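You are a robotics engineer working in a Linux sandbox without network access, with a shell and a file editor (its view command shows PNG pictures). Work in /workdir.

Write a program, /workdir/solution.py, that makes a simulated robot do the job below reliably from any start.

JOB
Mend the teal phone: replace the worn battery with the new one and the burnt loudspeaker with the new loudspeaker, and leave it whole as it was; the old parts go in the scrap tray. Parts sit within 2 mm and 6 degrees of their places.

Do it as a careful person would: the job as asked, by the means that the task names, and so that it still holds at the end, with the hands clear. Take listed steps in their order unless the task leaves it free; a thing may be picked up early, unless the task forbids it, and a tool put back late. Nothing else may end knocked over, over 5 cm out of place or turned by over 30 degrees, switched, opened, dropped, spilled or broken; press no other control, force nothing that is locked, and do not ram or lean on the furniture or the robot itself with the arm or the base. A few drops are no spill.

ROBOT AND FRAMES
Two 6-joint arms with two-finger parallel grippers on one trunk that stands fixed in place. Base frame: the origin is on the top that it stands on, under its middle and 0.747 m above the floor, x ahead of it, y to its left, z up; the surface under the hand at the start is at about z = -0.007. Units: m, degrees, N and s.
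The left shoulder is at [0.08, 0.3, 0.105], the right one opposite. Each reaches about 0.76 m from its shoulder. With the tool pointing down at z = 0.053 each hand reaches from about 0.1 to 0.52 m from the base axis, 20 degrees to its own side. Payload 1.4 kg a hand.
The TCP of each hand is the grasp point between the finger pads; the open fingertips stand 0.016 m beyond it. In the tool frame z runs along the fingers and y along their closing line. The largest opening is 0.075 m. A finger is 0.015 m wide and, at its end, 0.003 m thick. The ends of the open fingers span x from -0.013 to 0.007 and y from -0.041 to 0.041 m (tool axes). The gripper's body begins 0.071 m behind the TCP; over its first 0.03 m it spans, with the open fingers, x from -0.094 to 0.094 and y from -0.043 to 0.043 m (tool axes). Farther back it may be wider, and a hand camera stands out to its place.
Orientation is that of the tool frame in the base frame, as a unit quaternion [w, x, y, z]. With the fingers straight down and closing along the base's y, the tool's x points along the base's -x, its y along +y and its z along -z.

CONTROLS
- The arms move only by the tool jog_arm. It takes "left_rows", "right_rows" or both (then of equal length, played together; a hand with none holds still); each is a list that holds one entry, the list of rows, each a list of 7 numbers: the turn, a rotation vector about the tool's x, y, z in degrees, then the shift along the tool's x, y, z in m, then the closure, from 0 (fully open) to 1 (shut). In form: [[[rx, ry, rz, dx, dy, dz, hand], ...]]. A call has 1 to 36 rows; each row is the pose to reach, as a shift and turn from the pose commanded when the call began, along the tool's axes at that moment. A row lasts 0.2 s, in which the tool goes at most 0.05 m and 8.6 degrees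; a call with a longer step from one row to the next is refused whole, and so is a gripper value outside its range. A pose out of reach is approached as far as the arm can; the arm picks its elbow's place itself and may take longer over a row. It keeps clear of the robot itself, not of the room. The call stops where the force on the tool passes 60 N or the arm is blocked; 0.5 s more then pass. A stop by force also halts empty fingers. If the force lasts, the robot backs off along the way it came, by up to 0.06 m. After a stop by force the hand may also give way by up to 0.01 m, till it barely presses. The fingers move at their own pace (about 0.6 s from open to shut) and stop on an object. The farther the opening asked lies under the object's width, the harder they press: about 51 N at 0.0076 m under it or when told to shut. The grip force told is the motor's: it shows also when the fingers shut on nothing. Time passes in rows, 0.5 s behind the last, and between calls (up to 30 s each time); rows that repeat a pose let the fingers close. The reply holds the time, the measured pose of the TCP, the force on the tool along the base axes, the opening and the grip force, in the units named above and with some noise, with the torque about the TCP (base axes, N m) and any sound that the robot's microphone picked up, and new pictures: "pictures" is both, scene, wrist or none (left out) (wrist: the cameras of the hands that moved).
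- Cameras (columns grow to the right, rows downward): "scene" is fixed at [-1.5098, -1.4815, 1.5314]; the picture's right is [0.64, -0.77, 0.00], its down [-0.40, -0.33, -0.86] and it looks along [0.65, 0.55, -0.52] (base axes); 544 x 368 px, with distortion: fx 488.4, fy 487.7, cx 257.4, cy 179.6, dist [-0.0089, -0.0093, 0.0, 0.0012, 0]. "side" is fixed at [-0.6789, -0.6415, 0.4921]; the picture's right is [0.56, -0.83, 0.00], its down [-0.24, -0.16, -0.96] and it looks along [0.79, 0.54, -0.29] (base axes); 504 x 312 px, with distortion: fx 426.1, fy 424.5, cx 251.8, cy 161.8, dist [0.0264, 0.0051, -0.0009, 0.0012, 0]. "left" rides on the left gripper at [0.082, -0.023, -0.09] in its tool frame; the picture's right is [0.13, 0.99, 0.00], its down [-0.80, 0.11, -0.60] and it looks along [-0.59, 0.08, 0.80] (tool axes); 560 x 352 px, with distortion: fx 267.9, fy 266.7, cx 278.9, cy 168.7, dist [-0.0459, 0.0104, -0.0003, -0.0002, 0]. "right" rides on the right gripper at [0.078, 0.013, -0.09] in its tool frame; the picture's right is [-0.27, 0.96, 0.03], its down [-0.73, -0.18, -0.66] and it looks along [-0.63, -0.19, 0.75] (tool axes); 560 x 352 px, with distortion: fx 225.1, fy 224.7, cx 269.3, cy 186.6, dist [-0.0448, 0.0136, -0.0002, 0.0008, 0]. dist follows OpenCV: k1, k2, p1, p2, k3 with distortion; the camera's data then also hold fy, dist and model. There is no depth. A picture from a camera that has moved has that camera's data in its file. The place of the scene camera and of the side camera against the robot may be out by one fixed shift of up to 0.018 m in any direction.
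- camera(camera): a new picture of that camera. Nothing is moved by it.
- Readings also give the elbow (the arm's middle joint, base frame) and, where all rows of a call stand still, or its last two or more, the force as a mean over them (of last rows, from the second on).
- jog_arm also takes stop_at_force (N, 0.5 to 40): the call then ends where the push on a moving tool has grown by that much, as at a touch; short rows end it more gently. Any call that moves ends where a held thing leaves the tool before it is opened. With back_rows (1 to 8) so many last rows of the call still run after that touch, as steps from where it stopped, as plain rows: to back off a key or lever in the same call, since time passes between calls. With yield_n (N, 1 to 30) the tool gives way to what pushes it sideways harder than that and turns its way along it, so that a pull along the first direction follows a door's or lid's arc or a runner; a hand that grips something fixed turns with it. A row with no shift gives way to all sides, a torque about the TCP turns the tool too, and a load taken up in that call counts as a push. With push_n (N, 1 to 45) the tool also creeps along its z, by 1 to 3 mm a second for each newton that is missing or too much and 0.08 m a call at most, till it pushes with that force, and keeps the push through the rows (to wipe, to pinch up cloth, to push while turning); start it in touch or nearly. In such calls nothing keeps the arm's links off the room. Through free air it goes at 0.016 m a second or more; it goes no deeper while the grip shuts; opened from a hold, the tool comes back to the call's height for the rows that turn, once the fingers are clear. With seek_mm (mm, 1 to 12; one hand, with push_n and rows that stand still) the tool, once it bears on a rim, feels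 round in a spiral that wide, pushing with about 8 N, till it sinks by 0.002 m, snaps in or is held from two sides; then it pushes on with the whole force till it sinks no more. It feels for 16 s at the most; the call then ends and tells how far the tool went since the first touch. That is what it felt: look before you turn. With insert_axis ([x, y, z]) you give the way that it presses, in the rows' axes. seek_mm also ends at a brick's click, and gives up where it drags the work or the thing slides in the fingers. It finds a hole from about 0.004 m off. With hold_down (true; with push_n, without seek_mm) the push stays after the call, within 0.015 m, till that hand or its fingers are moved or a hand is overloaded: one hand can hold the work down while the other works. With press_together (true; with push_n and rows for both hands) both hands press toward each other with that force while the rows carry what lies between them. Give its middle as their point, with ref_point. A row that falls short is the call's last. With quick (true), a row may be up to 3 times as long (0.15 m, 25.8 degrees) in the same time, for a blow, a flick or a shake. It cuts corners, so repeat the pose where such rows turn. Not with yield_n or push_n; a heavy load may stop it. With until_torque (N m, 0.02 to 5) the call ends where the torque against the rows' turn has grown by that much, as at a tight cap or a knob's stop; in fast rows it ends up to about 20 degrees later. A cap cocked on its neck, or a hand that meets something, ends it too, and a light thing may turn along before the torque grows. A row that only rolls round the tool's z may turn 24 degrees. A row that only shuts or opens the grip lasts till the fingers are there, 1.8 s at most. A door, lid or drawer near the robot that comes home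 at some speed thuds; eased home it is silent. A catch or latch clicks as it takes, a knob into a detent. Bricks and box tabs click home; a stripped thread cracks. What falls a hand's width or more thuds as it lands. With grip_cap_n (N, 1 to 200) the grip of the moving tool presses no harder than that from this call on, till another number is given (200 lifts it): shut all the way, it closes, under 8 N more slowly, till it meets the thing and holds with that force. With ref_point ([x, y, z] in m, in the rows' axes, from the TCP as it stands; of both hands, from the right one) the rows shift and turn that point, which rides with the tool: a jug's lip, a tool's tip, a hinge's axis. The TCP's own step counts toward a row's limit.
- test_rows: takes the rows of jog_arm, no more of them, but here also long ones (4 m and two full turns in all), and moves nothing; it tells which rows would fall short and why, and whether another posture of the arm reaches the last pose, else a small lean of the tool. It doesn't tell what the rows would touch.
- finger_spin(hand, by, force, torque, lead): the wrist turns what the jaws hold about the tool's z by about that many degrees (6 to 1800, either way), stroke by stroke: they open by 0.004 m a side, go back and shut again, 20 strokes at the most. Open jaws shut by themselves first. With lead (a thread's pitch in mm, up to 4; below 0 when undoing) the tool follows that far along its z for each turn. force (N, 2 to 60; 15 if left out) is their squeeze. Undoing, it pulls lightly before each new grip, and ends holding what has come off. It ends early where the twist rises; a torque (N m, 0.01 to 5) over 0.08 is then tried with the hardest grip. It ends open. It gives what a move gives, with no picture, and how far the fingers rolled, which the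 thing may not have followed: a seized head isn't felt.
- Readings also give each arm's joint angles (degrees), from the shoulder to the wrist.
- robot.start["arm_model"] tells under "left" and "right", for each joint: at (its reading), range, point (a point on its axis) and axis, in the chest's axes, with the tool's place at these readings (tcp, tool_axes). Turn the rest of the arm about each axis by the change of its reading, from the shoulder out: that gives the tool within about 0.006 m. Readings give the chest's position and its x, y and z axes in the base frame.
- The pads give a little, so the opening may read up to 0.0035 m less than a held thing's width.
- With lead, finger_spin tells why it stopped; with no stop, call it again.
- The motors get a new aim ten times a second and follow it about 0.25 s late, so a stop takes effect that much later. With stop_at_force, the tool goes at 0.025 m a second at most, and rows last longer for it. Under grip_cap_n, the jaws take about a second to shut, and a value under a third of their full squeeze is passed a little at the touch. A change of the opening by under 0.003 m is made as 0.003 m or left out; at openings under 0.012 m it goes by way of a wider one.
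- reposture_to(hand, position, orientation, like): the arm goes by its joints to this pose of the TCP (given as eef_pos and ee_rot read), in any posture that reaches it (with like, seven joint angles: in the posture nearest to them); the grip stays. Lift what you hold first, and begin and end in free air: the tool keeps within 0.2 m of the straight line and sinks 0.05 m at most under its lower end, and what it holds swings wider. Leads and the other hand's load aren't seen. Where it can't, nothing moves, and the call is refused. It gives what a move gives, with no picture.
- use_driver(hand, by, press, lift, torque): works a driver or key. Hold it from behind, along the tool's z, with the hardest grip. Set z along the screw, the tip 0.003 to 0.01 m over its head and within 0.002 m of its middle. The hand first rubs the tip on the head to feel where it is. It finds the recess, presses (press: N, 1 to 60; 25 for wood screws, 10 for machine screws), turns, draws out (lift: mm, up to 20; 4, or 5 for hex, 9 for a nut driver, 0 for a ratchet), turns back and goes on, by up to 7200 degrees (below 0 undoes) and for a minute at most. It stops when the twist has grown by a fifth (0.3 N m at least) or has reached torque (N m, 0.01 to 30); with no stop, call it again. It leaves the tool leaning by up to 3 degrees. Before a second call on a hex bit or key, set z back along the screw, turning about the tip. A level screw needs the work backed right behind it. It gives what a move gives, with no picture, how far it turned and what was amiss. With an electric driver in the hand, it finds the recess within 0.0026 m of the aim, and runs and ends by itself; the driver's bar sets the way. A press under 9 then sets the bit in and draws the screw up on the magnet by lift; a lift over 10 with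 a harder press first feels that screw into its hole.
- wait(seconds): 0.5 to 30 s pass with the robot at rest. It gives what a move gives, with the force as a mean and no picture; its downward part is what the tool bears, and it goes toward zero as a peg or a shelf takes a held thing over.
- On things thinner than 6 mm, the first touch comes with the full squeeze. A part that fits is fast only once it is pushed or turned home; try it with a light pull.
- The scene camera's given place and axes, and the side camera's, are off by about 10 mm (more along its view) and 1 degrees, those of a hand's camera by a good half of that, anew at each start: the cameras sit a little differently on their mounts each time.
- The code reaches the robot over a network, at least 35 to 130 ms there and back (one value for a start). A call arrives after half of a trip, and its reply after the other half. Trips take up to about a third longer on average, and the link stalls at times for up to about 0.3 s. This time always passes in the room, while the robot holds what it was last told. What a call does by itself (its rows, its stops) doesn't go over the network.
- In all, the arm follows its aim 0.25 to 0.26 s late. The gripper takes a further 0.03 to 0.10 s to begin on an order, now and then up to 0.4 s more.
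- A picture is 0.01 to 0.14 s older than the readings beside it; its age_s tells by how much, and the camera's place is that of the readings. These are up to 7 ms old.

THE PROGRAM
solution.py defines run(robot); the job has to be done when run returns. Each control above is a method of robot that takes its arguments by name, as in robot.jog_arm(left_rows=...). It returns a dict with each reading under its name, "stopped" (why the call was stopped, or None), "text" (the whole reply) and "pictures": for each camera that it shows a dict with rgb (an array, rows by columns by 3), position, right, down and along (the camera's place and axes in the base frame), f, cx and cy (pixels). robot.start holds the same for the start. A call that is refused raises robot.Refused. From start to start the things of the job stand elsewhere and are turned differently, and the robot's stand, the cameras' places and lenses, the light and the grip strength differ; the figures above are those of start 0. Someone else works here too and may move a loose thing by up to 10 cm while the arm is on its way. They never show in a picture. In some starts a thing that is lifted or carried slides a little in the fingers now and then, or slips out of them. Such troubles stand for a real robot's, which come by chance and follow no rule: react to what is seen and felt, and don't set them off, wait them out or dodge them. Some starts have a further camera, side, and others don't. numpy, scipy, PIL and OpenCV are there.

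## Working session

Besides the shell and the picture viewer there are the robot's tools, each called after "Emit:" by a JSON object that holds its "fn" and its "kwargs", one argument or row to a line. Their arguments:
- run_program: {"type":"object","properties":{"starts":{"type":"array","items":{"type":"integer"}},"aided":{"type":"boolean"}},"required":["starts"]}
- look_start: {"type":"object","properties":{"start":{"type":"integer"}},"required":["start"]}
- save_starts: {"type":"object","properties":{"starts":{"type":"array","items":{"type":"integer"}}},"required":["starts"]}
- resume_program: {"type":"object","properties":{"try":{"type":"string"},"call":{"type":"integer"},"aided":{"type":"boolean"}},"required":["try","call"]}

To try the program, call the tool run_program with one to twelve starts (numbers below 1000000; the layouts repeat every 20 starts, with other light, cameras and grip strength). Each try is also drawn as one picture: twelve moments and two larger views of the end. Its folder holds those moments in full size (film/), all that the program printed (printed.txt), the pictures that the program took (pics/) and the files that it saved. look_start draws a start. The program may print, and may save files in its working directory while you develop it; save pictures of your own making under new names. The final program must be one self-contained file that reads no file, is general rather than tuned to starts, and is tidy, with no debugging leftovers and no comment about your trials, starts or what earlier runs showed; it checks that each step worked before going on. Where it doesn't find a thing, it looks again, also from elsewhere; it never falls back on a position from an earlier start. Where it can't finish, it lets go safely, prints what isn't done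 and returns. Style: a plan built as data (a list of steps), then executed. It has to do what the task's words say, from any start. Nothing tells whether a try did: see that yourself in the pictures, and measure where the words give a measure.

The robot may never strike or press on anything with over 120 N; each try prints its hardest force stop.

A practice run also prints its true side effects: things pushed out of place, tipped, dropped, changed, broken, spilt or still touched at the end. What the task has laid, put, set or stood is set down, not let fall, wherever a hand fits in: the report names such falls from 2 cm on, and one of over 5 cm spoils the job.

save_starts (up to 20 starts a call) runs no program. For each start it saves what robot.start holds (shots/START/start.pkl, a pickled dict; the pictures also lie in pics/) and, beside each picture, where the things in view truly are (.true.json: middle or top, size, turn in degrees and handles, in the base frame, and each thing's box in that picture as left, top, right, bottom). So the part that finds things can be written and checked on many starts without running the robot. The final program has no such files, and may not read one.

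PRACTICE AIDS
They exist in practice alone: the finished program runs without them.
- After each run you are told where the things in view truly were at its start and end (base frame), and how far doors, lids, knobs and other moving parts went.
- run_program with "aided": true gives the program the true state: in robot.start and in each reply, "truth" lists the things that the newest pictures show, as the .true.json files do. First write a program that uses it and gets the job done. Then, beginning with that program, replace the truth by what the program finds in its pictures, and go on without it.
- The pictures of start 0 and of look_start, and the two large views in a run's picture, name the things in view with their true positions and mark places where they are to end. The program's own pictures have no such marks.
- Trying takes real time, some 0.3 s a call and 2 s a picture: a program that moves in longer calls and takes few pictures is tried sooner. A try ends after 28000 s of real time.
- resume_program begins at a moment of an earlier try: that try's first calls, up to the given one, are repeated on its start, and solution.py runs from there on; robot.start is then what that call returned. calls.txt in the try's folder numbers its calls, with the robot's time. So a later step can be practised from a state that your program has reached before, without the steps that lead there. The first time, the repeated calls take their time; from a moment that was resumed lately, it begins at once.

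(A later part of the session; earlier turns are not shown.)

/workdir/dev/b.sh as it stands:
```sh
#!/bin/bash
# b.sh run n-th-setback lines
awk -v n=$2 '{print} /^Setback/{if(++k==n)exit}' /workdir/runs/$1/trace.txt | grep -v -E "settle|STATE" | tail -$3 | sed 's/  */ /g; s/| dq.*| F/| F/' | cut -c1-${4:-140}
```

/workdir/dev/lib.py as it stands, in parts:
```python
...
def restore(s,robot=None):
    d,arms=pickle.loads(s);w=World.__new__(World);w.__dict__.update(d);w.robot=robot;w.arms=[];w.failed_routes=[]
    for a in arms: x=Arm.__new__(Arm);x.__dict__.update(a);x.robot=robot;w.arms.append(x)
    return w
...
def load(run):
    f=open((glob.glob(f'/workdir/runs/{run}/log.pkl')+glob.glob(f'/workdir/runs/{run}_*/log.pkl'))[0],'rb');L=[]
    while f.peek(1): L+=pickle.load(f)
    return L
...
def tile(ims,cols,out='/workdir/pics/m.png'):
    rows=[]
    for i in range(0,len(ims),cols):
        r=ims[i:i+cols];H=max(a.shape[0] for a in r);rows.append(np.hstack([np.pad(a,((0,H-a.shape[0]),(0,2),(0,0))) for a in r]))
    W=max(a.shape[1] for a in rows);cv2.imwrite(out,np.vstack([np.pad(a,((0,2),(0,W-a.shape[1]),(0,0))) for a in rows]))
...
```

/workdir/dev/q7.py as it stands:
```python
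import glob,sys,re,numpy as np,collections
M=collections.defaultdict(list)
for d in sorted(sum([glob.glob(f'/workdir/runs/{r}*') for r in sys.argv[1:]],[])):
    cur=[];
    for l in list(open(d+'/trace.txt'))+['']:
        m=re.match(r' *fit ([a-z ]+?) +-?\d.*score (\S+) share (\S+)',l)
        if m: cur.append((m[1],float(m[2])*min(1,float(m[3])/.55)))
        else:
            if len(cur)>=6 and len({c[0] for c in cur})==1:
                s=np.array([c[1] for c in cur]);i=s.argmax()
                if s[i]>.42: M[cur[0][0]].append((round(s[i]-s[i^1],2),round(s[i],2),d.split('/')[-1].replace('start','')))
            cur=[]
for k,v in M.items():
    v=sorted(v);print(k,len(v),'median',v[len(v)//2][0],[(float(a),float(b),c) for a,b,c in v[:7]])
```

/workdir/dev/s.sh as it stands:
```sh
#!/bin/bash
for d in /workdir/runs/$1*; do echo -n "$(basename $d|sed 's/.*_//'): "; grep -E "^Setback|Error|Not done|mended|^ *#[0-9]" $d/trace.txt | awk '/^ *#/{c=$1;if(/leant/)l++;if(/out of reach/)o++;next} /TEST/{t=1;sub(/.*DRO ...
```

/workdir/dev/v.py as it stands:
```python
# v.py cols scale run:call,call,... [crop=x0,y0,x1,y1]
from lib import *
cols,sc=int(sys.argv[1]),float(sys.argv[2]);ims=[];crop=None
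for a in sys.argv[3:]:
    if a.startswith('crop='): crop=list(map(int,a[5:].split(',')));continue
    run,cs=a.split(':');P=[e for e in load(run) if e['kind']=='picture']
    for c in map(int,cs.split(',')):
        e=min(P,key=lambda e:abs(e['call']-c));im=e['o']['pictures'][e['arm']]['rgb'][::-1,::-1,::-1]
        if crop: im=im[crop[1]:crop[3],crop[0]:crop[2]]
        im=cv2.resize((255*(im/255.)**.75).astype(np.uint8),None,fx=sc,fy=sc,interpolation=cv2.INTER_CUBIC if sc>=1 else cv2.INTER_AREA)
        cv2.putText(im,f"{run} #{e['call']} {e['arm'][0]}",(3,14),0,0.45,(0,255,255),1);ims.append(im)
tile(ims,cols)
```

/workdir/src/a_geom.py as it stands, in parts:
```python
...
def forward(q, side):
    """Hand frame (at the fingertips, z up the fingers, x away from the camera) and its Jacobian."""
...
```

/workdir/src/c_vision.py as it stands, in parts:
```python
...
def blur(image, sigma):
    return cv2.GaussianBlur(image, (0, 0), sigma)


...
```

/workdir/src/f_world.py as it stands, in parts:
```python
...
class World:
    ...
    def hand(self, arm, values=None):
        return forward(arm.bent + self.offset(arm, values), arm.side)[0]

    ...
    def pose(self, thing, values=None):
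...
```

View /workdir/pics/m.png

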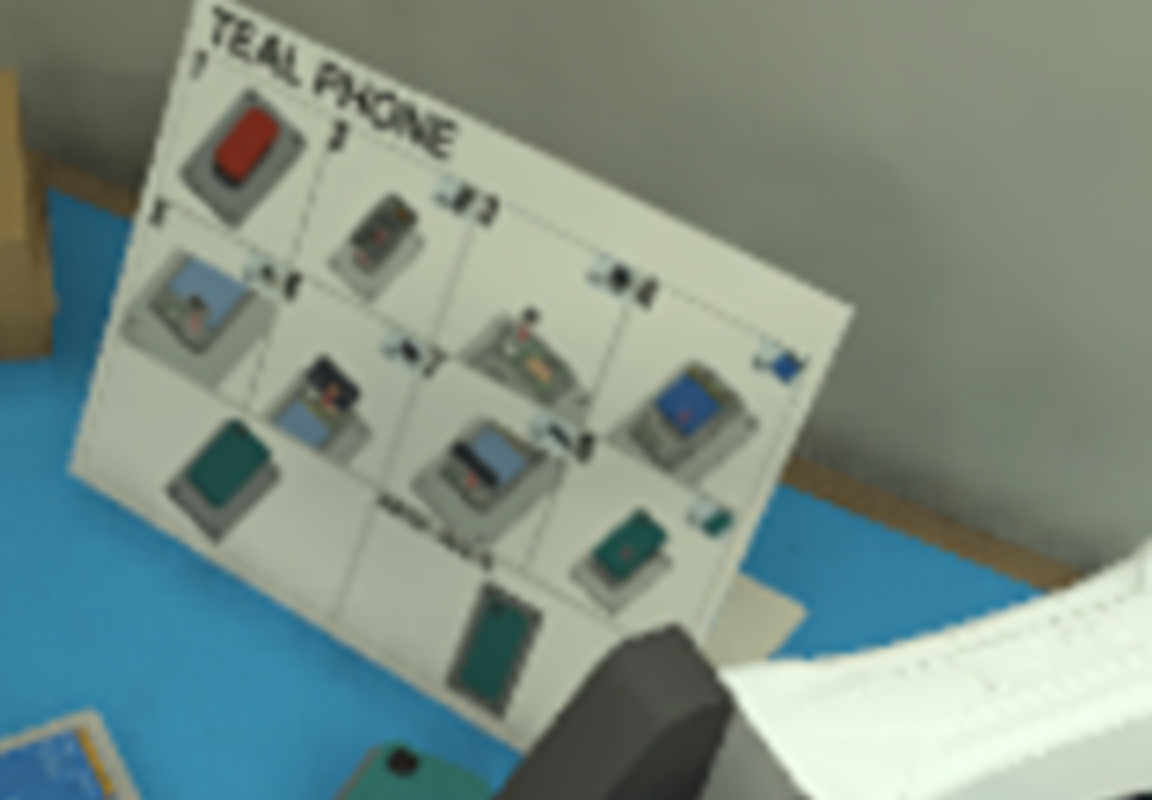

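```bash
cd /workdir/dev; cat > q8.py <<'E'
from lib import *
ims=[]
for d in sorted(glob.glob('/workdir/runs/040*')+glob.glob('/workdir/runs/037*')):
    F=[cv2.imread(f) for f in sorted(glob.glob(d+'/film/*.png'))]
    F=[f for f in F if f.shape==F[0].shape]
    im=np.uint8(np.percentile(F,80,axis=0));g=im.min(2).astype(np.float32)
    bh=cv2.morphologyEx(g,cv2.MORPH_BLACKHAT,np.ones((25,25)));cl=cv2.morphologyEx(g,cv2.MORPH_CLOSE,np.ones((25,25)))
    x,y=cv2.minMaxLoc(blur(bh*cl*np.float32(np.std([f.mean(2) for f in F],0)<25),40))[3]
    c=np.pad(im,((110,110),(110,110),(0,0)))[y:y+220,x:x+220];c=cv2.resize(c,(270,270),interpolation=cv2.INTER_CUBIC);cv2.putText(c,d[-3:],(3,14),0,.5,(0,255,255));ims.append(c)
tile(ims[:20],5)
E
python3 q8.py
```

```text
(no output)
```

View /workdir/pics/m.png

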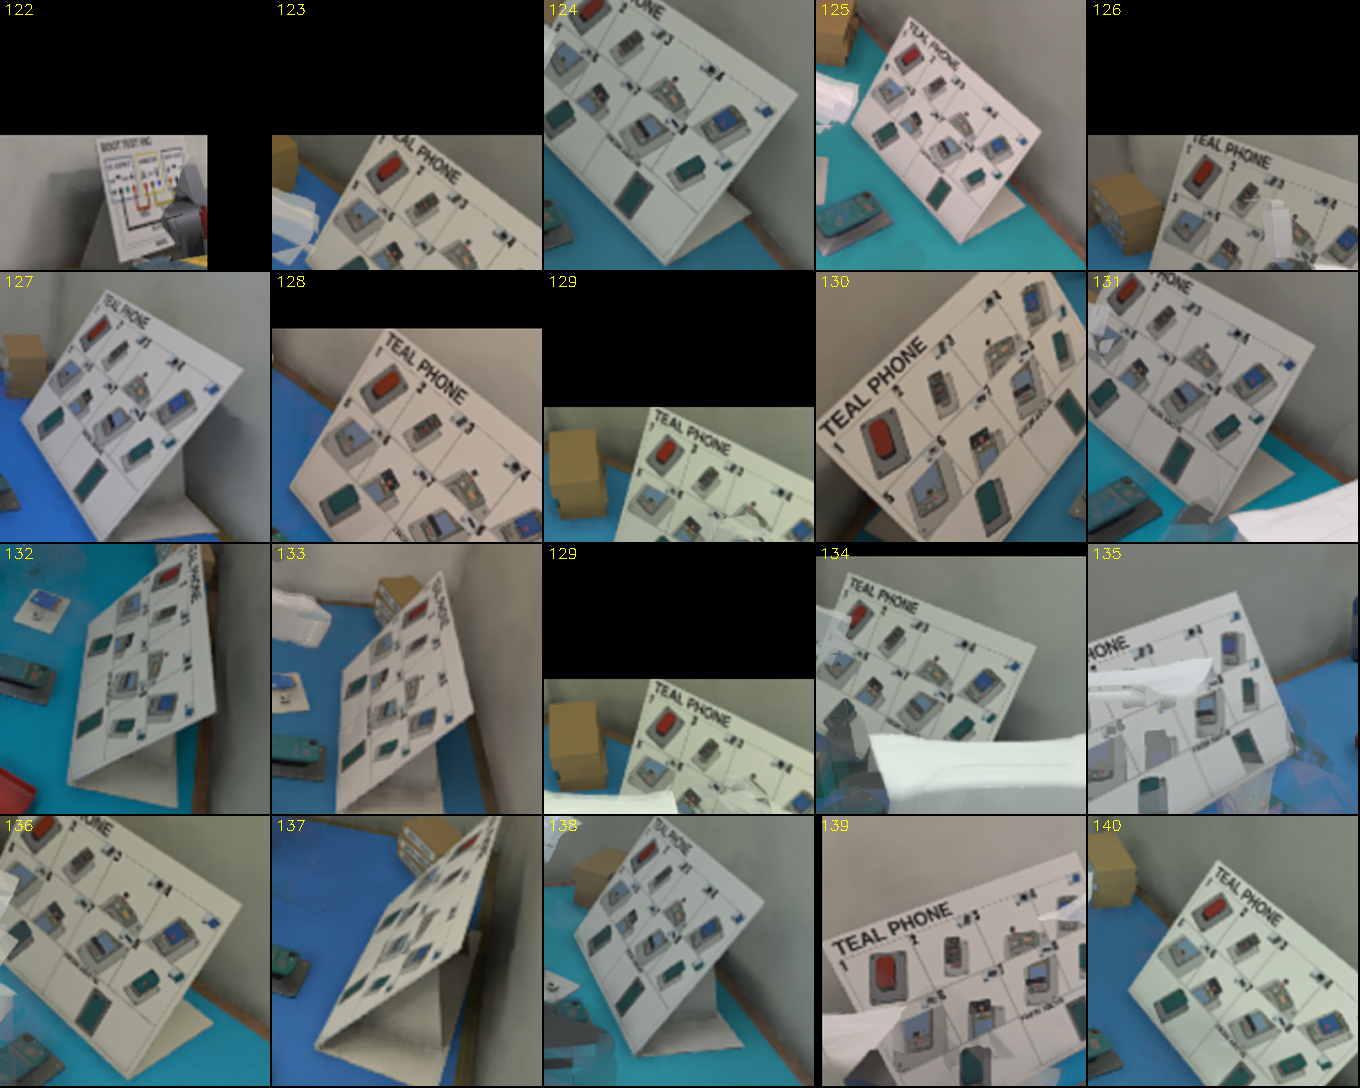

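Emit:
{"fn": "run_program", "kwargs": {
  "starts": [142,143,144,145,147,150,151,152,153,157,159,161]
}}

```text
start 142: the program ran to its end; ended at 689 s after 427 calls; force stops 0; side effects: none; picture: runs/041_start142/film.png
truly, at the start (base frame, m): phone frame middle [0.337, 0.072, 0.025], turned -77.0 degrees; battery middle [0.295, 0.229, 0.007], turned -76.0 degrees; loudspeaker middle [0.298, 0.168, 0.007], turned -78.0 degrees; back shell middle [0.337, 0.072, 0.029], turned -77.0 degrees; scrap top [0.414, -0.232, -0.005], turned -60.0 degrees; leaflet middle [0.515, 0.185, 0.131], turned -78.0 degrees; scrap tray middle [0.414, -0.232, 0.003], turned -60.0 degrees; parts rest middle [0.296, 0.204, -0.002], turned -77.0 degrees; air duster can middle [0.725, -0.353, 0.088], turned -66.0 degrees; shell carton middle [0.47, 0.598, 0.073], turned -104.0 degrees; shell carton middle [0.474, 0.601, 0.04], turned -99.0 degrees; shell carton middle [0.478, 0.605, 0.008], turned -106.0 degrees
truly, at the end (base frame, m): phone frame middle [0.337, 0.072, 0.025], turned -77.0 degrees; battery middle [0.33, 0.071, 0.028], turned -78.0 degrees; loudspeaker middle [0.288, 0.049, 0.028], turned -77.0 degrees; back shell middle [0.337, 0.072, 0.029], turned -77.0 degrees; worn battery middle [0.403, -0.212, -0.002], turned -90.0 degrees; burnt loudspeaker middle [0.432, -0.266, -0.002], turned 151.0 degrees; scrap top [0.414, -0.232, -0.005], turned -60.0 degrees; parts rest middle [0.296, 0.204, -0.002], turned -77.0 degrees; scrap tray middle [0.414, -0.232, 0.003], turned -60.0 degrees; shell carton middle [0.478, 0.605, 0.008], turned -106.0 degrees; leaflet middle [0.515, 0.185, 0.131], turned -78.0 degrees

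start 143: the program ran to its end; ended at 682 s after 442 calls; force stops 0; side effects: none; picture: runs/041_start143/film.png
truly, at the start (base frame, m): phone frame middle [0.269, 0.062, 0.025], turned -98.0 degrees; battery middle [0.188, 0.252, 0.007], turned -91.0 degrees; loudspeaker middle [0.209, 0.196, 0.007], turned -67.0 degrees; back shell middle [0.269, 0.062, 0.028], turned -98.0 degrees; scrap top [0.258, -0.229, -0.004], turned -95.0 degrees; scrap tray middle [0.258, -0.229, 0.005], turned -95.0 degrees; air duster can middle [0.536, -0.464, 0.077], turned -148.0 degrees; parts rest middle [0.194, 0.229, -0.002], turned -65.0 degrees; leaflet middle [0.527, 0.066, 0.118], turned -103.0 degrees; shell carton middle [0.598, 0.526, 0.083], turned -109.0 degrees; shell carton middle [0.603, 0.53, 0.047], turned -104.0 degrees; shell carton middle [0.607, 0.533, 0.01], turned -111.0 degrees; wire spool middle [0.469, -0.713, 0.008], turned 82.0 degrees
truly, at the end (base frame, m): phone frame middle [0.269, 0.062, 0.025], turned -98.0 degrees; battery middle [0.262, 0.063, 0.028], turned -98.0 degrees; loudspeaker middle [0.216, 0.058, 0.028], turned -98.0 degrees; back shell middle [0.269, 0.062, 0.028], turned -98.0 degrees; worn battery middle [0.261, -0.205, -0.002], turned -90.0 degrees; burnt loudspeaker middle [0.252, -0.269, -0.002], turned -150.0 degrees; scrap top [0.258, -0.229, -0.004], turned -95.0 degrees; scrap tray middle [0.258, -0.229, 0.005], turned -95.0 degrees; parts rest middle [0.194, 0.229, -0.002], turned -65.0 degrees; air duster can middle [0.536, -0.464, 0.077], turned -148.0 degrees; shell carton middle [0.598, 0.526, 0.083], turned -109.0 degrees; shell carton middle [0.603, 0.53, 0.047], turned -104.0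 degrees

start 144: the program ran to its end; ended at 715 s after 450 calls; force stops 0; side effects: none; picture: runs/041_start144/film.png
truly, at the start (base frame, m): 
truly, at the end (base frame, m): phone frame middle [0.294, 0.107, 0.029], turned -82.0 degrees; battery middle [0.288, 0.106, 0.032], turned -82.0 degrees; back shell middle [0.294, 0.107, 0.032], turned -82.0 degrees; worn battery middle [0.365, -0.157, 0.003], turned -62.0 degrees; burnt loudspeaker middle [0.374, -0.219, 0.003], turned -151.0 degrees; scrap top [0.363, -0.181, 0.001], turned -82.0 degrees; parts rest middle [0.223, 0.271, 0.003], turned -71.0 degrees; scrap tray middle [0.363, -0.181, 0.01], turned -82.0 degrees; shell carton middle [0.459, 0.623, 0.08], turned -50.0 degrees; shell carton middle [0.458, 0.628, 0.047], turned -45.0 degrees; shell carton middle [0.457, 0.634, 0.014], turned -52.0 degrees; leaflet middle [0.523, 0.235, 0.138], turned -71.0 degrees; air duster can middle [0.609, -0.354, 0.08], turned -115.0 degrees

start 145: the program ran to its end; ended at 727 s after 451 calls; force stops 0; side effects: none; picture: runs/041_start145/film.png
truly, at the start (base frame, m): phone frame middle [0.345, 0.073, 0.025], turned -91.0 degrees; battery middle [0.342, 0.241, 0.005], turned -137.0 degrees; loudspeaker middle [0.303, 0.191, 0.005], turned -124.0 degrees; back shell middle [0.345, 0.073, 0.028], turned -91.0 degrees; scrap top [0.36, -0.248, -0.005], turned -94.0 degrees; scrap tray middle [0.36, -0.248, 0.003], turned -94.0 degrees; parts rest middle [0.325, 0.22, -0.003], turned -124.0 degrees; air duster can middle [0.613, -0.421, 0.078], turned -75.0 degrees; leaflet middle [0.598, 0.115, 0.116], turned -88.0 degrees; shell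 carton middle [0.605, 0.575, 0.082], turned -133.0 degrees; shell carton middle [0.611, 0.576, 0.045], turned -128.0 degrees; shell carton middle [0.616, 0.578, 0.009], turned -135.0 degrees
truly, at the end (base frame, m): phone frame middle [0.345, 0.073, 0.025], turned -91.0 degrees; battery middle [0.338, 0.073, 0.028], turned -91.0 degrees; back shell middle [0.345, 0.073, 0.028], turned -91.0 degrees; worn battery middle [0.363, -0.223, -0.003], turned -61.0 degrees; burnt loudspeaker middle [0.359, -0.284, -0.003], turned -180.0 degrees; scrap top [0.36, -0.248, -0.005], turned -94.0 degrees; scrap tray middle [0.36, -0.248, 0.003], turned -94.0 degrees; parts rest middle [0.325, 0.22, -0.003], turned -124.0 degrees; air duster can middle [0.613, -0.421, 0.078], turned -75.0 degrees

start 147: the program ran to its end; ended at 694 s after 449 calls; force stops 0; side effects: none; picture: runs/041_start147/film.png
truly, at the start (base frame, m): phone frame middle [0.354, 0.109, 0.032], turned -81.0 degrees; battery middle [0.269, 0.351, 0.014], turned 121.0 degrees; loudspeaker middle [0.279, 0.289, 0.014], turned 79.0 degrees; back shell middle [0.354, 0.109, 0.035], turned -81.0 degrees; scrap top [0.411, -0.192, 0.004], turned -85.0 degrees; scrap tray middle [0.411, -0.192, 0.012], turned -85.0 degrees; parts rest middle [0.271, 0.322, 0.006], turned -75.0 degrees; leaflet middle [0.62, 0.208, 0.142], turned -83.0 degrees; shell carton middle [0.523, 0.623, 0.09], turned -93.0 degrees; air duster can middle [0.755, -0.331, 0.084], turned -87.0 degrees; shell carton middle [0.526, 0.628, 0.054], turned -88.0 degrees; shell carton middle [0.529, 0.633, 0.018], turned -95.0 degrees
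truly, at the end (base frame, m): phone frame middle [0.354, 0.109, 0.032], turned -81.0 degrees; battery middle [0.347, 0.108, 0.034], turned -81.0 degrees; back shell middle [0.354, 0.109, 0.035], turned -81.0 degrees; worn battery middle [0.415, -0.17, 0.006], turned -62.0 degrees; burnt loudspeaker middle [0.413, -0.234, 0.006], turned 177.0 degrees; scrap top [0.411, -0.192, 0.004], turned -85.0 degrees; parts rest middle [0.271, 0.322, 0.006], turned -75.0 degrees; scrap tray middle [0.411, -0.192, 0.012], turned -85.0 degrees; shell carton middle [0.523, 0.623, 0.09], turned -93.0 degrees; shell carton middle [0.526, 0.628, 0.054], turned -88.0 degrees; shell carton middle [0.529, 0.633, 0.018], turned -95.0 degrees

start 150: the program ran to its end; ended at 716 s after 440 calls; force stops 0; side effects: none; picture: runs/041_start150/film.png
truly, at the start (base frame, m): phone frame middle [0.288, -0.025, 0.025], turned -88.0 degrees; battery middle [0.227, 0.139, 0.006], turned 145.0 degrees; loudspeaker middle [0.265, 0.089, 0.006], turned -50.0 degrees; back shell middle [0.288, -0.025, 0.028], turned -88.0 degrees; scrap top [0.336, -0.323, -0.005], turned -74.0 degrees; scrap tray middle [0.336, -0.323, 0.003], turned -74.0 degrees; shell carton middle [0.541, 0.481, 0.082], turned -61.0 degrees; shell carton middle [0.541, 0.486, 0.045], turned -56.0 degrees; parts rest middle [0.243, 0.116, -0.003], turned -54.0 degrees; shell carton middle [0.541, 0.492, 0.009], turned -63.0 degrees; leaflet middle [0.524, -0.03, 0.127], turned -95.0 degrees; air duster can middle [0.593, -0.508, 0.081], turned -38.0 degrees
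truly, at the end (base frame, m): phone frame middle [0.288, -0.025, 0.025], turned -88.0 degrees; camera module middle [0.342, -0.007, 0.027], turned -88.0 degrees; battery middle [0.281, -0.025, 0.028], turned -88.0 degrees; loudspeaker middle [0.235, -0.039, 0.028], turned -88.0 degrees; large board cover middle [0.331, -0.024, 0.028], turned -89.0 degrees; narrow bottom cover middle [0.234, -0.026, 0.028], turned -89.0 degrees; back shell middle [0.288, -0.025, 0.028], turned -88.0 degrees; worn battery middle [0.346, -0.346, -0.003], turned -88.0 degrees; burnt loudspeaker middle [0.328, -0.287, -0.003], turned -178.0 degrees; scrap top [0.336, -0.323, -0.005], turned -74.0 degrees; scrap tray middle [0.336, -0.323, 0.003], turned -74.0 degrees; parts rest middle [0.243, 0.116, -0.003], turned -54.0 degrees; shell carton middle [0.541, 0.481, 0.082], turned -61.0 degrees; shell carton middle [0.541, 0.486, 0.045], turned -56.0 degrees; shell carton middle [0.541, 0.492, 0.009], turned -63.0 degrees; air duster can middle [0.593, -0.508, 0.081], turned -38.0 degrees

start 151: the program ran to its end; ended at 650 s after 427 calls; force stops 0; side effects: none; picture: runs/041_start151/film.png
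truly, at the start (base frame, m): phone frame middle [0.316, 0.067, 0.024], turned -99.0 degrees; battery middle [0.338, 0.347, 0.005], turned -129.0 degrees; loudspeaker middle [0.323, 0.287, 0.005], turned 77.0 degrees; back shell middle [0.316, 0.067, 0.027], turned -99.0 degrees; scrap top [0.295, -0.242, -0.005], turned -92.0 degrees; parts rest middle [0.329, 0.322, -0.003], turned -104.0 degrees; scrap tray middle [0.295, -0.242, 0.004], turned -92.0 degrees; leaflet middle [0.546, 0.137, 0.125], turned -98.0 degrees; air duster can middle [0.549, -0.435, 0.075], turned -118.0 degrees; shell carton middle [0.629, 0.463, 0.081], turned -96.0 degrees; shell carton middle [0.632, 0.467, 0.045], turned -91.0 degrees; shell carton middle [0.636, 0.472, 0.009], turned -98.0 degrees; wire spool middle [0.506, -0.71, 0.006], turned -99.0 degrees
truly, at the end (base frame, m): phone frame middle [0.316, 0.067, 0.024], turned -99.0 degrees; battery middle [0.31, 0.068, 0.026], turned -99.0 degrees; back shell middle [0.316, 0.067, 0.027], turned -99.0 degrees; worn battery middle [0.304, -0.215, -0.003], turned -60.0 degrees; burnt loudspeaker middle [0.304, -0.28, -0.003], turned -179.0 degrees; scrap top [0.295, -0.242, -0.005], turned -92.0 degrees; scrap tray middle [0.295, -0.242, 0.004], turned -92.0 degrees; parts rest middle [0.329, 0.322, -0.003], turned -104.0 degrees; air duster can middle [0.549, -0.435, 0.075], turned -118.0 degrees

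start 152: the program ran to its end; ended at 743 s after 487 calls; force stops 0; side effects: none; picture: runs/041_start152/film.png
truly, at the start (base frame, m): phone frame middle [0.334, 0.112, 0.027], turned -75.0 degrees; battery middle [0.274, 0.35, 0.009], turned -88.0 degrees; loudspeaker middle [0.279, 0.293, 0.009], turned 105.0 degrees; back shell middle [0.334, 0.112, 0.03], turned -75.0 degrees; scrap top [0.444, -0.164, -0.001], turned -90.0 degrees; leaflet middle [0.547, 0.186, 0.125], turned -69.0 degrees; scrap tray middle [0.444, -0.164, 0.008], turned -90.0 degrees; parts rest middle [0.278, 0.328, 0.001], turned -83.0 degrees; air duster can middle [0.766, -0.266, 0.087], turned -128.0 degrees; shell carton middle [0.481, 0.656, 0.078], turned -61.0 degrees
truly, at the end (base frame, m): phone frame middle [0.334, 0.112, 0.027], turned -75.0 degrees; battery middle [0.328, 0.111, 0.03], turned -75.0 degrees; back shell middle [0.334, 0.112, 0.03], turned -75.0 degrees; worn battery middle [0.451, -0.188, 0.001], turned -90.0 degrees; burnt loudspeaker middle [0.452, -0.124, 0.001], turned -150.0 degrees; scrap top [0.444, -0.164, -0.001], turned -90.0 degrees; parts rest middle [0.278, 0.328, 0.001], turned -83.0 degrees; scrap tray middle [0.444, -0.164, 0.008], turned -90.0 degrees; shell carton middle [0.481, 0.656, 0.078], turned -61.0 degrees; shell carton middle [0.481, 0.662, 0.045], turned -56.0 degrees; shell carton middle [0.481, 0.668, 0.012], turned -63.0 degrees; leaflet middle [0.547, 0.186, 0.125], turned -69.0 degrees

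start 153: the program ran to its end; ended at 739 s after 471 calls; force stops 0; side effects: none; picture: runs/041_start153/film.png
truly, at the start (base frame, m): phone frame middle [0.343, -0.093, 0.028], turned -94.0 degrees; battery middle [0.333, 0.131, 0.011], turned -74.0 degrees; loudspeaker middle [0.338, 0.073, 0.011], turned 106.0 degrees; back shell middle [0.343, -0.093, 0.031], turned -94.0 degrees; scrap top [0.324, -0.414, 0.0], turned -95.0 degrees; scrap tray middle [0.324, -0.414, 0.009], turned -95.0 degrees; parts rest middle [0.337, 0.108, 0.002], turned -79.0 degrees; shell carton middle [0.631, 0.373, 0.083], turned -75.0 degrees; shell carton middle [0.633, 0.379, 0.048], turned -70.0 degrees; shell carton middle [0.634, 0.385, 0.014], turned -77.0 degrees; leaflet middle [0.547, -0.023, 0.126], turned -95.0 degrees; air duster can middle [0.586, -0.589, 0.082], turned -44.0 degrees
truly, at the end (base frame, m): phone frame middle [0.343, -0.093, 0.028], turned -94.0 degrees; camera module middle [0.396, -0.082, 0.03], turned -94.0 degrees; battery middle [0.337, -0.093, 0.031], turned -94.0 degrees; loudspeaker middle [0.292, -0.101, 0.031], turned -94.0 degrees; large board cover middle [0.384, -0.097, 0.031], turned -95.0 degrees; back shell middle [0.343, -0.093, 0.031], turned -95.0 degrees; worn battery middle [0.326, -0.388, 0.002], turned -90.0 degrees; burnt loudspeaker middle [0.32, -0.453, 0.002], turned -179.0 degrees; scrap top [0.324, -0.414, 0.0], turned -95.0 degrees; scrap tray middle [0.324, -0.414, 0.009], turned -95.0 degrees; parts rest middle [0.337, 0.108, 0.002], turned -79.0 degrees; shell carton middle [0.631, 0.373, 0.083], turned -75.0 degrees; shell carton middle [0.633, 0.379, 0.048], turned -70.0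 degrees; shell carton middle [0.634, 0.385, 0.014], turned -77.0 degrees

start 157: the program ran to its end; ended at 867 s after 515 calls; force stops 0; side effects: none; picture: runs/041_start157/film.png
truly, at the start (base frame, m): phone frame middle [0.355, 0.031, 0.031], turned -76.0 degrees; battery middle [0.196, 0.123, 0.012], turned 102.0 degrees; loudspeaker middle [0.2, 0.056, 0.012], turned 86.0 degrees; back shell middle [0.355, 0.031, 0.034], turned -76.0 degrees; scrap top [0.468, -0.242, 0.0], turned -61.0 degrees; scrap tray middle [0.468, -0.242, 0.008], turned -61.0 degrees; leaflet middle [0.592, 0.158, 0.131], turned -80.0 degrees; shell carton middle [0.477, 0.536, 0.078], turned -38.0 degrees; shell carton middle [0.475, 0.541, 0.046], turned -33.0 degrees; shell carton middle [0.473, 0.546, 0.013], turned -40.0 degrees; parts rest middle [0.198, 0.092, 0.003], turned -82.0 degrees; air duster can middle [0.729, -0.355, 0.093], turned -83.0 degrees
truly, at the end (base frame, m): phone frame middle [0.355, 0.031, 0.031], turned -76.0 degrees; battery middle [0.349, 0.029, 0.034], turned -76.0 degrees; loudspeaker middle [0.306, 0.006, 0.034], turned -76.0 degrees; back shell middle [0.355, 0.031, 0.034], turned -76.0 degrees; worn battery middle [0.458, -0.221, 0.002], turned -120.0 degrees; burnt loudspeaker middle [0.492, -0.276, 0.002], turned 120.0 degrees; scrap top [0.468, -0.242, 0.0], turned -61.0 degrees; shell carton middle [0.477, 0.536, 0.078], turned -38.0 degrees; shell carton middle [0.475, 0.541, 0.046], turned -33.0 degrees; shell carton middle [0.473, 0.546, 0.013], turned -40.0 degrees; parts rest middle [0.198, 0.092, 0.003], turned -82.0 degrees; scrap tray middle [0.468, -0.242, 0.008], turned -61.0 degrees

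start 159: the program ran to its end; ended at 833 s after 498 calls; force stops 0; side effects: none; picture: runs/041_start159/film.png
truly, at the start (base frame, m): phone frame middle [0.35, 0.015, 0.026], turned -81.0 degrees; battery middle [0.182, 0.124, 0.007], turned -88.0 degrees; loudspeaker middle [0.199, 0.067, 0.007], turned 96.0 degrees; back shell middle [0.35, 0.015, 0.03], turned -81.0 degrees; scrap top [0.422, -0.255, -0.003], turned -83.0 degrees; scrap tray middle [0.422, -0.255, 0.005], turned -83.0 degrees; leaflet middle [0.577, 0.12, 0.122], turned -79.0 degrees; shell carton middle [0.512, 0.532, 0.084], turned -101.0 degrees; shell carton middle [0.516, 0.536, 0.047], turned -96.0 degrees; shell carton middle [0.52, 0.54, 0.011], turned -103.0 degrees; parts rest middle [0.189, 0.104, -0.001], turned -79.0 degrees; air duster can middle [0.745, -0.479, 0.078], turned -116.0 degrees
truly, at the end (base frame, m): phone frame middle [0.35, 0.015, 0.026], turned -81.0 degrees; battery middle [0.343, 0.013, 0.029], turned -81.0 degrees; back shell middle [0.35, 0.015, 0.03], turned -80.0 degrees; worn battery middle [0.43, -0.281, -0.001], turned -61.0 degrees; burnt loudspeaker middle [0.42, -0.219, -0.001], turned 150.0 degrees; scrap top [0.422, -0.255, -0.003], turned -83.0 degrees; scrap tray middle [0.422, -0.255, 0.005], turned -83.0 degrees; shell carton middle [0.512, 0.532, 0.084], turned -101.0 degrees; parts rest middle [0.189, 0.104, -0.001], turned -79.0 degrees; shell carton middle [0.516, 0.536, 0.047], turned -96.0 degrees; shell carton middle [0.52, 0.54, 0.011], turned -103.0 degrees

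start 161: the program ran to its end; ended at 874 s after 514 calls; force stops 0; side effects: none; picture: runs/041_start161/film.png
truly, at the start (base frame, m): phone frame middle [0.359, -0.029, 0.033], turned -87.0 degrees; battery middle [0.454, 0.221, 0.013], turned -79.0 degrees; loudspeaker middle [0.461, 0.158, 0.013], turned -87.0 degrees; back shell middle [0.359, -0.029, 0.036], turned -87.0 degrees; scrap top [0.387, -0.347, 0.002], turned -80.0 degrees; scrap tray middle [0.387, -0.347, 0.01], turned -80.0 degrees; parts rest middle [0.455, 0.193, 0.005], turned -82.0 degrees; leaflet middle [0.584, -0.111, 0.125], turned -90.0 degrees; shell carton middle [0.574, 0.495, 0.081], turned -86.0 degrees; shell carton middle [0.577, 0.5, 0.048], turned -81.0 degrees; shell carton middle [0.579, 0.505, 0.015], turned -88.0 degrees; air duster can middle [0.653, -0.549, 0.085], turned -44.0 degrees
truly, at the end (base frame, m): phone frame middle [0.359, -0.029, 0.033], turned -87.0 degrees; battery middle [0.352, -0.029, 0.035], turned -87.0 degrees; loudspeaker middle [0.305, -0.044, 0.035], turned -87.0 degrees; back shell middle [0.359, -0.029, 0.036], turned -87.0 degrees; worn battery middle [0.384, -0.327, 0.004], turned -63.0 degrees; burnt loudspeaker middle [0.395, -0.389, 0.004], turned -153.0 degrees; scrap top [0.387, -0.347, 0.002], turned -80.0 degrees; scrap tray middle [0.387, -0.347, 0.01], turned -80.0 degrees; parts rest middle [0.455, 0.193, 0.005], turned -82.0 degrees; shell carton middle [0.574, 0.495, 0.081], turned -86.0 degrees; shell carton middle [0.577, 0.5, 0.048], turned -81.0 degrees; shell carton middle [0.579, 0.505, 0.015], turned -88.0 degrees
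```

```bash
cd /workdir/dev; ./s.sh 041; python3 q7.py 041
```

```text
start142: #427 The phone is mended.; 
start143: #442 The phone is mended.; 
start144: #450 The phone is mended.; 
start145: #451 The phone is mended.; 
start147: #449 The phone is mended.; 
start150: #440 The phone is mended.; 
start151: #427 The phone is mended.; 
start152: #210 right hand doesn't settle at its place; #487 The phone is mended.; 
start153: #471 The phone is mended.; 
start157: #479 lost sight of the phone or the shell; #515 The phone is mended.; 
start159: #498 The phone is mended.; 
start161: #448 shell isn't where it was; #514 The phone is mended.; 
phone 24 median 0.11 [(0.07, 0.68, '041_153'), (0.08, 0.7, '041_153'), (0.09, 0.72, '041_150'), (0.09, 0.73, '041_150'), (0.1, 0.73, '041_143'), (0.1, 0.74, '041_143'), (0.1, 0.74, '041_144')]
new battery 24 median 0.21 [(0.1, 0.7, '041_157'), (0.12, 0.71, '041_147'), (0.12, 0.77, '041_143'), (0.13, 0.73, '041_147'), (0.13, 0.74, '041_157'), (0.16, 0.78, '041_145'), (0.17, 0.71, '041_151')]
new speaker 24 median 0.17 [(0.07, 0.73, '041_157'), (0.11, 0.72, '041_147'), (0.11, 0.73, '041_145'), (0.13, 0.67, '041_159'), (0.13, 0.75, '041_145'), (0.13, 0.75, '041_152'), (0.13, 0.77, '041_153')]
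shell 2 median 0.23 [(0.2, 0.72, '041_161'), (0.23, 0.69, '041_161')]
```

```bash
cd /workdir/dev; sh(){ awk -v a="#$2" -v b="#$3" '$1==a{p=1} $1==b{exit} p' ../runs/$1/trace.txt | sed "s/  */ /g; s/{'hardest.*//; s/| gap.*//" | cut -c1-110; }; grep -E "^STEP" ../runs/041_start152/trace.txt | sed -n 11,14p; sh 041_start152 165 211 | grep -E "ALIGN|Setb|pict" | tail -14; sh 041_start152 201 211; ./b.sh 041_start157 1 12 120; python3 v.py 2 0.8 041_start157:477,479
```

```text
STEP set_aside ['lower cover'] call 122 cpu 22
STEP scrap ['worn battery'] call 154 cpu 25
STEP scrap ['burnt speaker'] call 192 cpu 28
STEP scrap ['burnt speaker'] call 210 cpu 30
 #196 picture right
 #198 picture right
 ALIGN 2.43 -1.65 -0.52 -0.12 0.03 -0.24
 #201 picture right
 ALIGN -3.44 1.79 0.08 0.15 0.36 0.52
 #204 picture right
 ALIGN 3.62 -2.31 0.01 -0.39 -0.46 -0.58
 #206 picture right
 ALIGN -3.36 0.75 -0.72 -0.12 0.15 0.32
 #208 picture right
 ALIGN 3.31 -1.14 0.51 0.00 -0.16 -0.34
 #210 picture right
 ALIGN -2.56 1.92 0.62 0.12 0.08 0.39
Setback: the right hand doesn't settle at its place
 #201 picture right
 fit phone -3.19 3.38 0.01 -0.07 0.14 0.53 -0.12 score 0.59 share 0.87
 ALIGN -3.44 1.79 0.08 0.15 0.36 0.52
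 settle -3.48 1.78 0.06 0.14 0.36 0.52 | 0.33 0.02 -0.06 0.11 -0.41 -0.12
 #202 play r n6 t316 p 286.8 97.3 38.4 | dq -0.1 0.3 0.2 0.0 0.2 0.1 | F 0.4 1.7 0.1 
 settle -1.38 0.75 0.09 0.04 0.15 0.18 | 0.14 0.04 -0.08 0.09 -0.15 -0.02
 #203 play r n6 t318 p 285.2 98.5 38.3 | dq 0.1 0.4 0.1 0.1 -0.1 -0.1 | F 0.0 0.5 0.0 
 settle 0.39 -0.47 0.17 -0.28 -0.36 -0.15 | 0.11 0.02 -0.06 0.09 0.49 0.19
 #204 picture right
 fit phone 2.44 -2.76 -0.10 -0.19 0.02 -0.38 -0.06 score 0.61 share 0.92
 ALIGN 3.62 -2.31 0.01 -0.39 -0.46 -0.58
 settle 3.63 -2.36 0.04 -0.38 -0.46 -0.59 | -0.30 0.07 -0.12 0.13 0.63 0.19
 #205 play r n6 t320 p 292.4 95.2 39.1 | dq -0.0 0.4 -0.1 0.1 0.0 -0.1 | F 1.0 1.3 0.5 
 settle -0.92 -0.60 -0.86 -0.13 0.11 -0.04 | 0.05 -0.06 0.29 -0.08 -0.02 0.09
 #206 picture right
 fit phone -2.13 2.27 0.10 -0.08 0.04 0.38 -0.03 score 0.60 share 0.87
 ALIGN -3.36 0.75 -0.72 -0.12 0.15 0.32
 settle -3.39 0.75 -0.73 -0.12 0.15 0.32 | 0.39 -0.07 0.27 -0.04 -0.06 0.08
 #207 play r n6 t322 p 285.6 97.3 38.0 | dq 0.1 0.3 0.3 0.0 0.0 0.1 | F 0.2 1.1 -1.2 
 settle 0.72 0.27 0.51 0.04 -0.08 0.04 | -0.04 0.07 -0.23 0.10 0.04 -0.09
 #208 picture right
 fit phone 2.00 -2.22 0.05 -0.08 -0.03 -0.35 0.02 score 0.61 share 0.92
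 ALIGN 3.31 -1.14 0.51 0.00 -0.16 -0.34
 settle 3.33 -1.20 0.52 0.00 -0.16 -0.34 | -0.38 0.08 -0.24 0.09 0.13 -0.06
 #209 play r n6 t324 p 292.0 93.7 37.7 | dq -0.0 0.3 0.3 0.0 0.1 -0.0 | F -1.4 -1.9 -0.1 
 settle -0.31 0.82 0.76 0.14 0.01 0.05 | 0.05 0.00 -0.18 0.05 -0.08 0.01
 #210 picture right
 fit phone -2.00 1.97 -0.22 -0.10 0.07 0.37 -0.12 score 0.60 share 0.88
 ALIGN -2.56 1.92 0.62 0.12 0.08 0.39
Setback: the right hand doesn't settle at its place
STEP scrap ['burnt speaker'] call 210 cpu 30
 #475 picture left
 fit shell 0.06 0.39 0.03 -0.01 0.02 0.02 0.00 score 0.70 share 0.75
 GRIPPED -0.43 0.04 -0.14 -0.39 -0.12 0.07 1.0283936059789243
 #476 play l n9 t803 p 291.2 266.9 59.4 | F 0.3 -0.6 0.7 | gap 62.5 
 #477 picture left
 fit shell 0.02 0.07 0.03 -0.35 0.01 -0.02 -0.00 score 0.75 share 0.75
 #478 play l n14 t807 p 358.9 27.4 57.9 | F 0.3 -0.3 0.1 | gap 62.5 
 #479 picture left
 fit phone 0.00 0.00 0.00 0.00 0.00 0.00 0.00 score 0.00 share 0.00
 fit phone 0.00 0.00 0.00 0.00 0.00 0.00 0.00 score 0.00 share 0.00
 fit shell -0.25 0.00 -0.63 -0.03 -0.04 -0.02 -0.57 score 0.65 share 0.76
Setback: lost sight of the phone or the shell
```

View /workdir/pics/m.png

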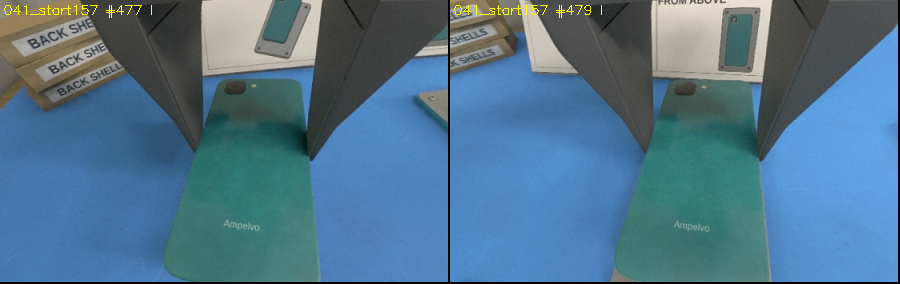

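```bash
cd /workdir/dev; cat > q9.py <<'E'
from lib import *
out=[]
for d in sorted(sum([glob.glob(f'/workdir/runs/{r}*') for r in sys.argv[1:]],[])):
    L=load(d.split('/')[-1]);P=[i for i,e in enumerate(L) if e['kind']=='picture'];W=[restore(L[i]['world']) for i in P];D={'left':[],'right':[]}
    for k in range(1,len(P)-1):
        n=L[P[k]]['arm'];j=int(n=='right');between=L[P[k-1]+1:P[k]]
        if not between or not all('used' in e for e in between) or 'phone' not in W[k].belief.values: continue
        a0,a1=W[k-1].arms[j],W[k].arms[j]
        if norm(W[k].hand(a1)[:2,3]-W[k].pose('phone')[:2,3])>70 or L[P[k+1]]['arm']!=n or abs(W[k+1].arms[j].angles-a1.angles).max()>5: continue
        du=(a1.links-a1.angles-a0.links+a0.angles)[0]
        if abs(du)<.3: continue
        h0=W[k].hand(a1);h1=W[k].pose('phone')@inv(W[k+1].pose('phone'))@W[k+1].hand(a1);J=forward(a1.angles,a1.side)[1][:2,0]
        D[n].append(0.2*(1+(h1-h0)[:2,3]@J/(J@J)/du))
    print(d[-3:],'L',' '.join('%.2f'%x for x in D['left'][:9]),'  R',' '.join('%.2f'%x for x in D['right'][:9]));out+=D['left']+D['right']
print(np.percentile(out,[10,25,50,75,90]))
E
python3 q9.py 040 041
```

```text
129 L    R 
134 L 0.08   R 0.03 0.10 0.05 0.02
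135 L 0.10 -0.06 0.04 0.06 -0.01   R 
136 L -0.03 0.05   R 0.05 0.15 0.03 0.11 -0.02 0.09
137 L 0.08   R 0.11 -0.06 0.11
138 L -0.00 0.06 -0.04 0.09 -0.00 0.11 0.01 0.09   R 0.15 0.11
139 L    R 0.05 0.03
140 L -0.06 -0.02   R -0.09
141 L -0.01   R 0.07 0.08 0.14 0.08
146 L 0.13 -0.05   R -0.01 0.08
148 L -0.01 0.13 0.14 0.13 0.02 -0.05   R 0.01
149 L    R 
142 L 0.08 0.06 0.01 -0.04 0.07   R 0.04
143 L 0.04 0.18   R 0.00 0.05 0.06
144 L 0.14 0.04 -0.02 0.04   R 
145 L 0.03 0.13 -0.04   R 0.04 0.00 0.05 0.06
147 L 0.06 0.08   R 
150 L    R 0.05
151 L 0.09   R 0.11
152 L 0.02 0.08 0.07 0.07 0.09 0.08 -0.06 -0.01 0.00   R -0.04 0.01 -0.04 -0.01 0.04 0.03 -0.13 -0.03 0.04
153 L -0.00   R 
157 L -0.04 0.07   R 0.10 0.05 0.03
159 L 0.05   R 0.08 0.03 -0.02 -0.07 0.01 0.07
161 L 0.02 -0.04 0.06   R 0.10 0.06 0.11 -0.01
[-0.04 -0.    0.05  0.08  0.11]
```

```bash
cd /workdir/dev; cat > q10.py <<'E'
from lib import *
import collections
D=collections.defaultdict(list)
for d in sorted(sum([glob.glob(f'/workdir/runs/{r}*') for r in sys.argv[1:]],[])):
    L=[e for e in load(d.split('/')[-1]) if e['kind'] not in('step','end')];P=[i for i,e in enumerate(L) if e['kind']=='picture'];W=[restore(L[i]['world']) for i in P]
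    for k in range(20,len(P)-1):
        n=L[P[k]]['arm'];j=int(n=='right');between=[e for e in L[P[k-1]+1:P[k]] if e['arm']==n]
        if not between: continue
        a0,a1=W[k-1].arms[j],W[k].arms[j]
        if norm(W[k].hand(a1)[:2,3]-W[k].pose('phone')[:2,3])>70 or L[P[k+1]]['arm']!=n or abs(W[k+1].arms[j].angles-a1.angles).max()>8: continue
        far=abs(a1.angles-a0.angles).max()>20;dq=abs(a1.angles-a0.angles)[0]
        kind='far' if far else ('tap %s'%('small' if dq<.7 else 'big')) if all('used' in e for e in between) else 'other'
        kept=np.exp(-(abs(a1.angles-a0.angles).max()+3)/40) if far else 1
        du=(a1.links-a1.angles-kept*(a0.links-a0.angles))[0]
        h0=W[k].hand(a1);h1=W[k].pose('phone')@inv(W[k+1].pose('phone'))@W[k+1].hand(a1);J=forward(a1.angles,a1.side)[1][:2,0]
        D[kind].append((du,(h1-h0)[:2,3]@J/(J@J)))
for k,v in D.items():
    u,y=np.array(v).T;s=u@y/(u@u);print(k,len(u),'rms u %.2f'%u.std(),'b %.3f'%(.2*(1+s)),'rms %.3f -> %.3f, with b=0: %.3f'%(np.sqrt((y*y).mean()),np.sqrt(((y-s*u)**2).mean()),np.sqrt(((y+u)**2).mean())))
E
python3 q10.py 040 041
```

```text
far 242 rms u 0.17 b 0.028 rms 0.223 -> 0.133, with b=0: 0.136
other 446 rms u 0.17 b -0.011 rms 0.205 -> 0.076, with b=0: 0.077
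tap small 624 rms u 0.15 b 0.070 rms 0.127 -> 0.078, with b=0: 0.095
tap big 69 rms u 0.35 b 0.033 rms 0.314 -> 0.096, with b=0: 0.112
```

```bash
cd /workdir/dev; sed -i "s/('tap %s'%('small' if dq<.7 else 'big'))/('tap %s %s'%('small' if dq<.7 else 'big',any(e['used'][0] for e in between)))/" q10.py; cat >> q10.py <<'E'
R=[]
for d in sorted(glob.glob('/workdir/runs/041*')):
    last={}
    for e in load(d.split('/')[-1]):
        if e['kind']=='play':
            if e['arm'] in last and 'used' not in e:
                dq=e['q']-last[e['arm']];R.append(np.where(abs(dq)>4,np.sign(dq)*(e['q']-e['aim']-SAG),np.nan))
            last[e['arm']]=e['q']
print(np.nanmean(R,0),np.nanstd(R,0))
E
python3 q10.py 040 041 037 031
```

```text
Traceback (most recent call last):
  File "/workdir/dev/q10.py", line 5, in <module>
    L=[e for e in load(d.split('/')[-1]) if e['kind'] not in('step','end')];P=[i for i,e in enumerate(L) if e['kind']=='picture'];W=[restore(L[i]['world']) for i in P]
                  ~~~~^^^^^^^^^^^^^^^^^^
  File "/workdir/dev/lib.py", line 33, in load
    f=open((glob.glob(f'/workdir/runs/{run}/log.pkl')+glob.glob(f'/workdir/runs/{run}_*/log.pkl'))[0],'rb');L=[]
           ~~~~~~~~~~~~~~~~~~~~~~~~~~~~~~~~~~~~~~~~~~~~~~~~~~~~~~~~~~~~~~~~~~~~~~~~~~~~~~~~~~~~~~~^^^
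IndexError: list index out of range
```

```bash
cd /workdir/dev; python3 q10.py 040 041 037; df -h /workdir | tail -1
```

```text
far 358 rms u 0.18 b 0.025 rms 0.226 -> 0.134, with b=0: 0.136
other 667 rms u 0.17 b -0.008 rms 0.199 -> 0.075, with b=0: 0.076
tap small False 690 rms u 0.08 b 0.175 rms 0.045 -> 0.044, with b=0: 0.081
tap small True 230 rms u 0.28 b 0.042 rms 0.245 -> 0.107, with b=0: 0.122
tap big True 110 rms u 0.35 b 0.034 rms 0.310 -> 0.101, with b=0: 0.118
[ 0.06  0.1   0.   -0.1  -0.18 -0.18] [0.21 0.5  0.35 0.29 0.18 0.28]
/dev/vda        252G   35G   47G  43% /
```

```bash
cd /workdir/dev; cat > q11.py <<'E'
from lib import *
import collections
R=[]
for d in sorted(sum([glob.glob(f'/workdir/runs/{r}*') for r in sys.argv[1:]],[])):
    L=[e for e in load(d.split('/')[-1]) if e['kind'] not in('step','end')];P=[i for i,e in enumerate(L) if e['kind']=='picture'];W=[restore(L[i]['world']) for i in P];S=[]
    for k in range(20,len(P)-1):
        n=L[P[k]]['arm'];j=int(n=='right');between=[e for e in L[P[k-1]+1:P[k]] if e['arm']==n]
        if not between: continue
        a0,a1=W[k-1].arms[j],W[k].arms[j]
        if norm(W[k].hand(a1)[:2,3]-W[k].pose('phone')[:2,3])>70 or L[P[k+1]]['arm']!=n or abs(W[k+1].arms[j].angles-a1.angles).max()>8: continue
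        if abs(a1.angles-a0.angles).max()>20: continue
        kind=('tap %s'%any(e['used'][0] for e in between)) if all('used' in e for e in between) else 'other'
        h0=W[k].hand(a1);h1=W[k].pose('phone')@inv(W[k+1].pose('phone'))@W[k+1].hand(a1);J=forward(a1.angles,a1.side)[1][:2,0]
        S.append((kind,P[k-1],P[k],(h1-h0)[:2,3]@J/(J@J)+(a1.links-a0.links)[0]))
    R.append(([(e['arm'],e['q'][0]) for e in L],S))
for g,t in[(0,0),(.2,.2),(.1,.1),(.15,.15),(.15,.05),(.15,.1),(.2,0),(.2,.05),(.2,.1),(.25,0),(.25,.05),(.25,.1),(.3,0),(.3,.05),(.3,.1),(.35,.05),(.4,.05)]:
    D=collections.defaultdict(list)
    for Q,S in R:
        l={'left':0,'right':0};H=[]
        for n,q in Q:
            if abs(q-l[n])>g: l[n]=q-t*np.sign(q-l[n])
            H.append(l[n])
        for kind,a,b,y in S: D[kind].append(y-(H[b]-H[a]))
    print(g,t,{k:round(float(np.sqrt(np.mean(np.square(v)))),3) for k,v in sorted(D.items())})
E
python3 q11.py 040 041 037
```

```text
0 0 {'other': 0.076, 'tap False': 0.081, 'tap True': 0.121}
0.2 0.2 {'other': 0.199, 'tap False': 0.045, 'tap True': 0.268}
0.1 0.1 {'other': 0.126, 'tap False': 0.048, 'tap True': 0.126}
0.15 0.15 {'other': 0.164, 'tap False': 0.046, 'tap True': 0.19}
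0.15 0.05 {'other': 0.093, 'tap False': 0.058, 'tap True': 0.107}
0.15 0.1 {'other': 0.127, 'tap False': 0.047, 'tap True': 0.127}
0.2 0 {'other': 0.08, 'tap False': 0.071, 'tap True': 0.142}
0.2 0.05 {'other': 0.097, 'tap False': 0.056, 'tap True': 0.113}
0.2 0.1 {'other': 0.13, 'tap False': 0.05, 'tap True': 0.134}
0.25 0 {'other': 0.083, 'tap False': 0.059, 'tap True': 0.15}
0.25 0.05 {'other': 0.102, 'tap False': 0.053, 'tap True': 0.122}
0.25 0.1 {'other': 0.134, 'tap False': 0.051, 'tap True': 0.145}
0.3 0 {'other': 0.087, 'tap False': 0.058, 'tap True': 0.161}
0.3 0.05 {'other': 0.109, 'tap False': 0.045, 'tap True': 0.136}
0.3 0.1 {'other': 0.145, 'tap False': 0.048, 'tap True': 0.158}
0.35 0.05 {'other': 0.128, 'tap False': 0.051, 'tap True': 0.157}
0.4 0.05 {'other': 0.153, 'tap False': 0.054, 'tap True': 0.208}
```

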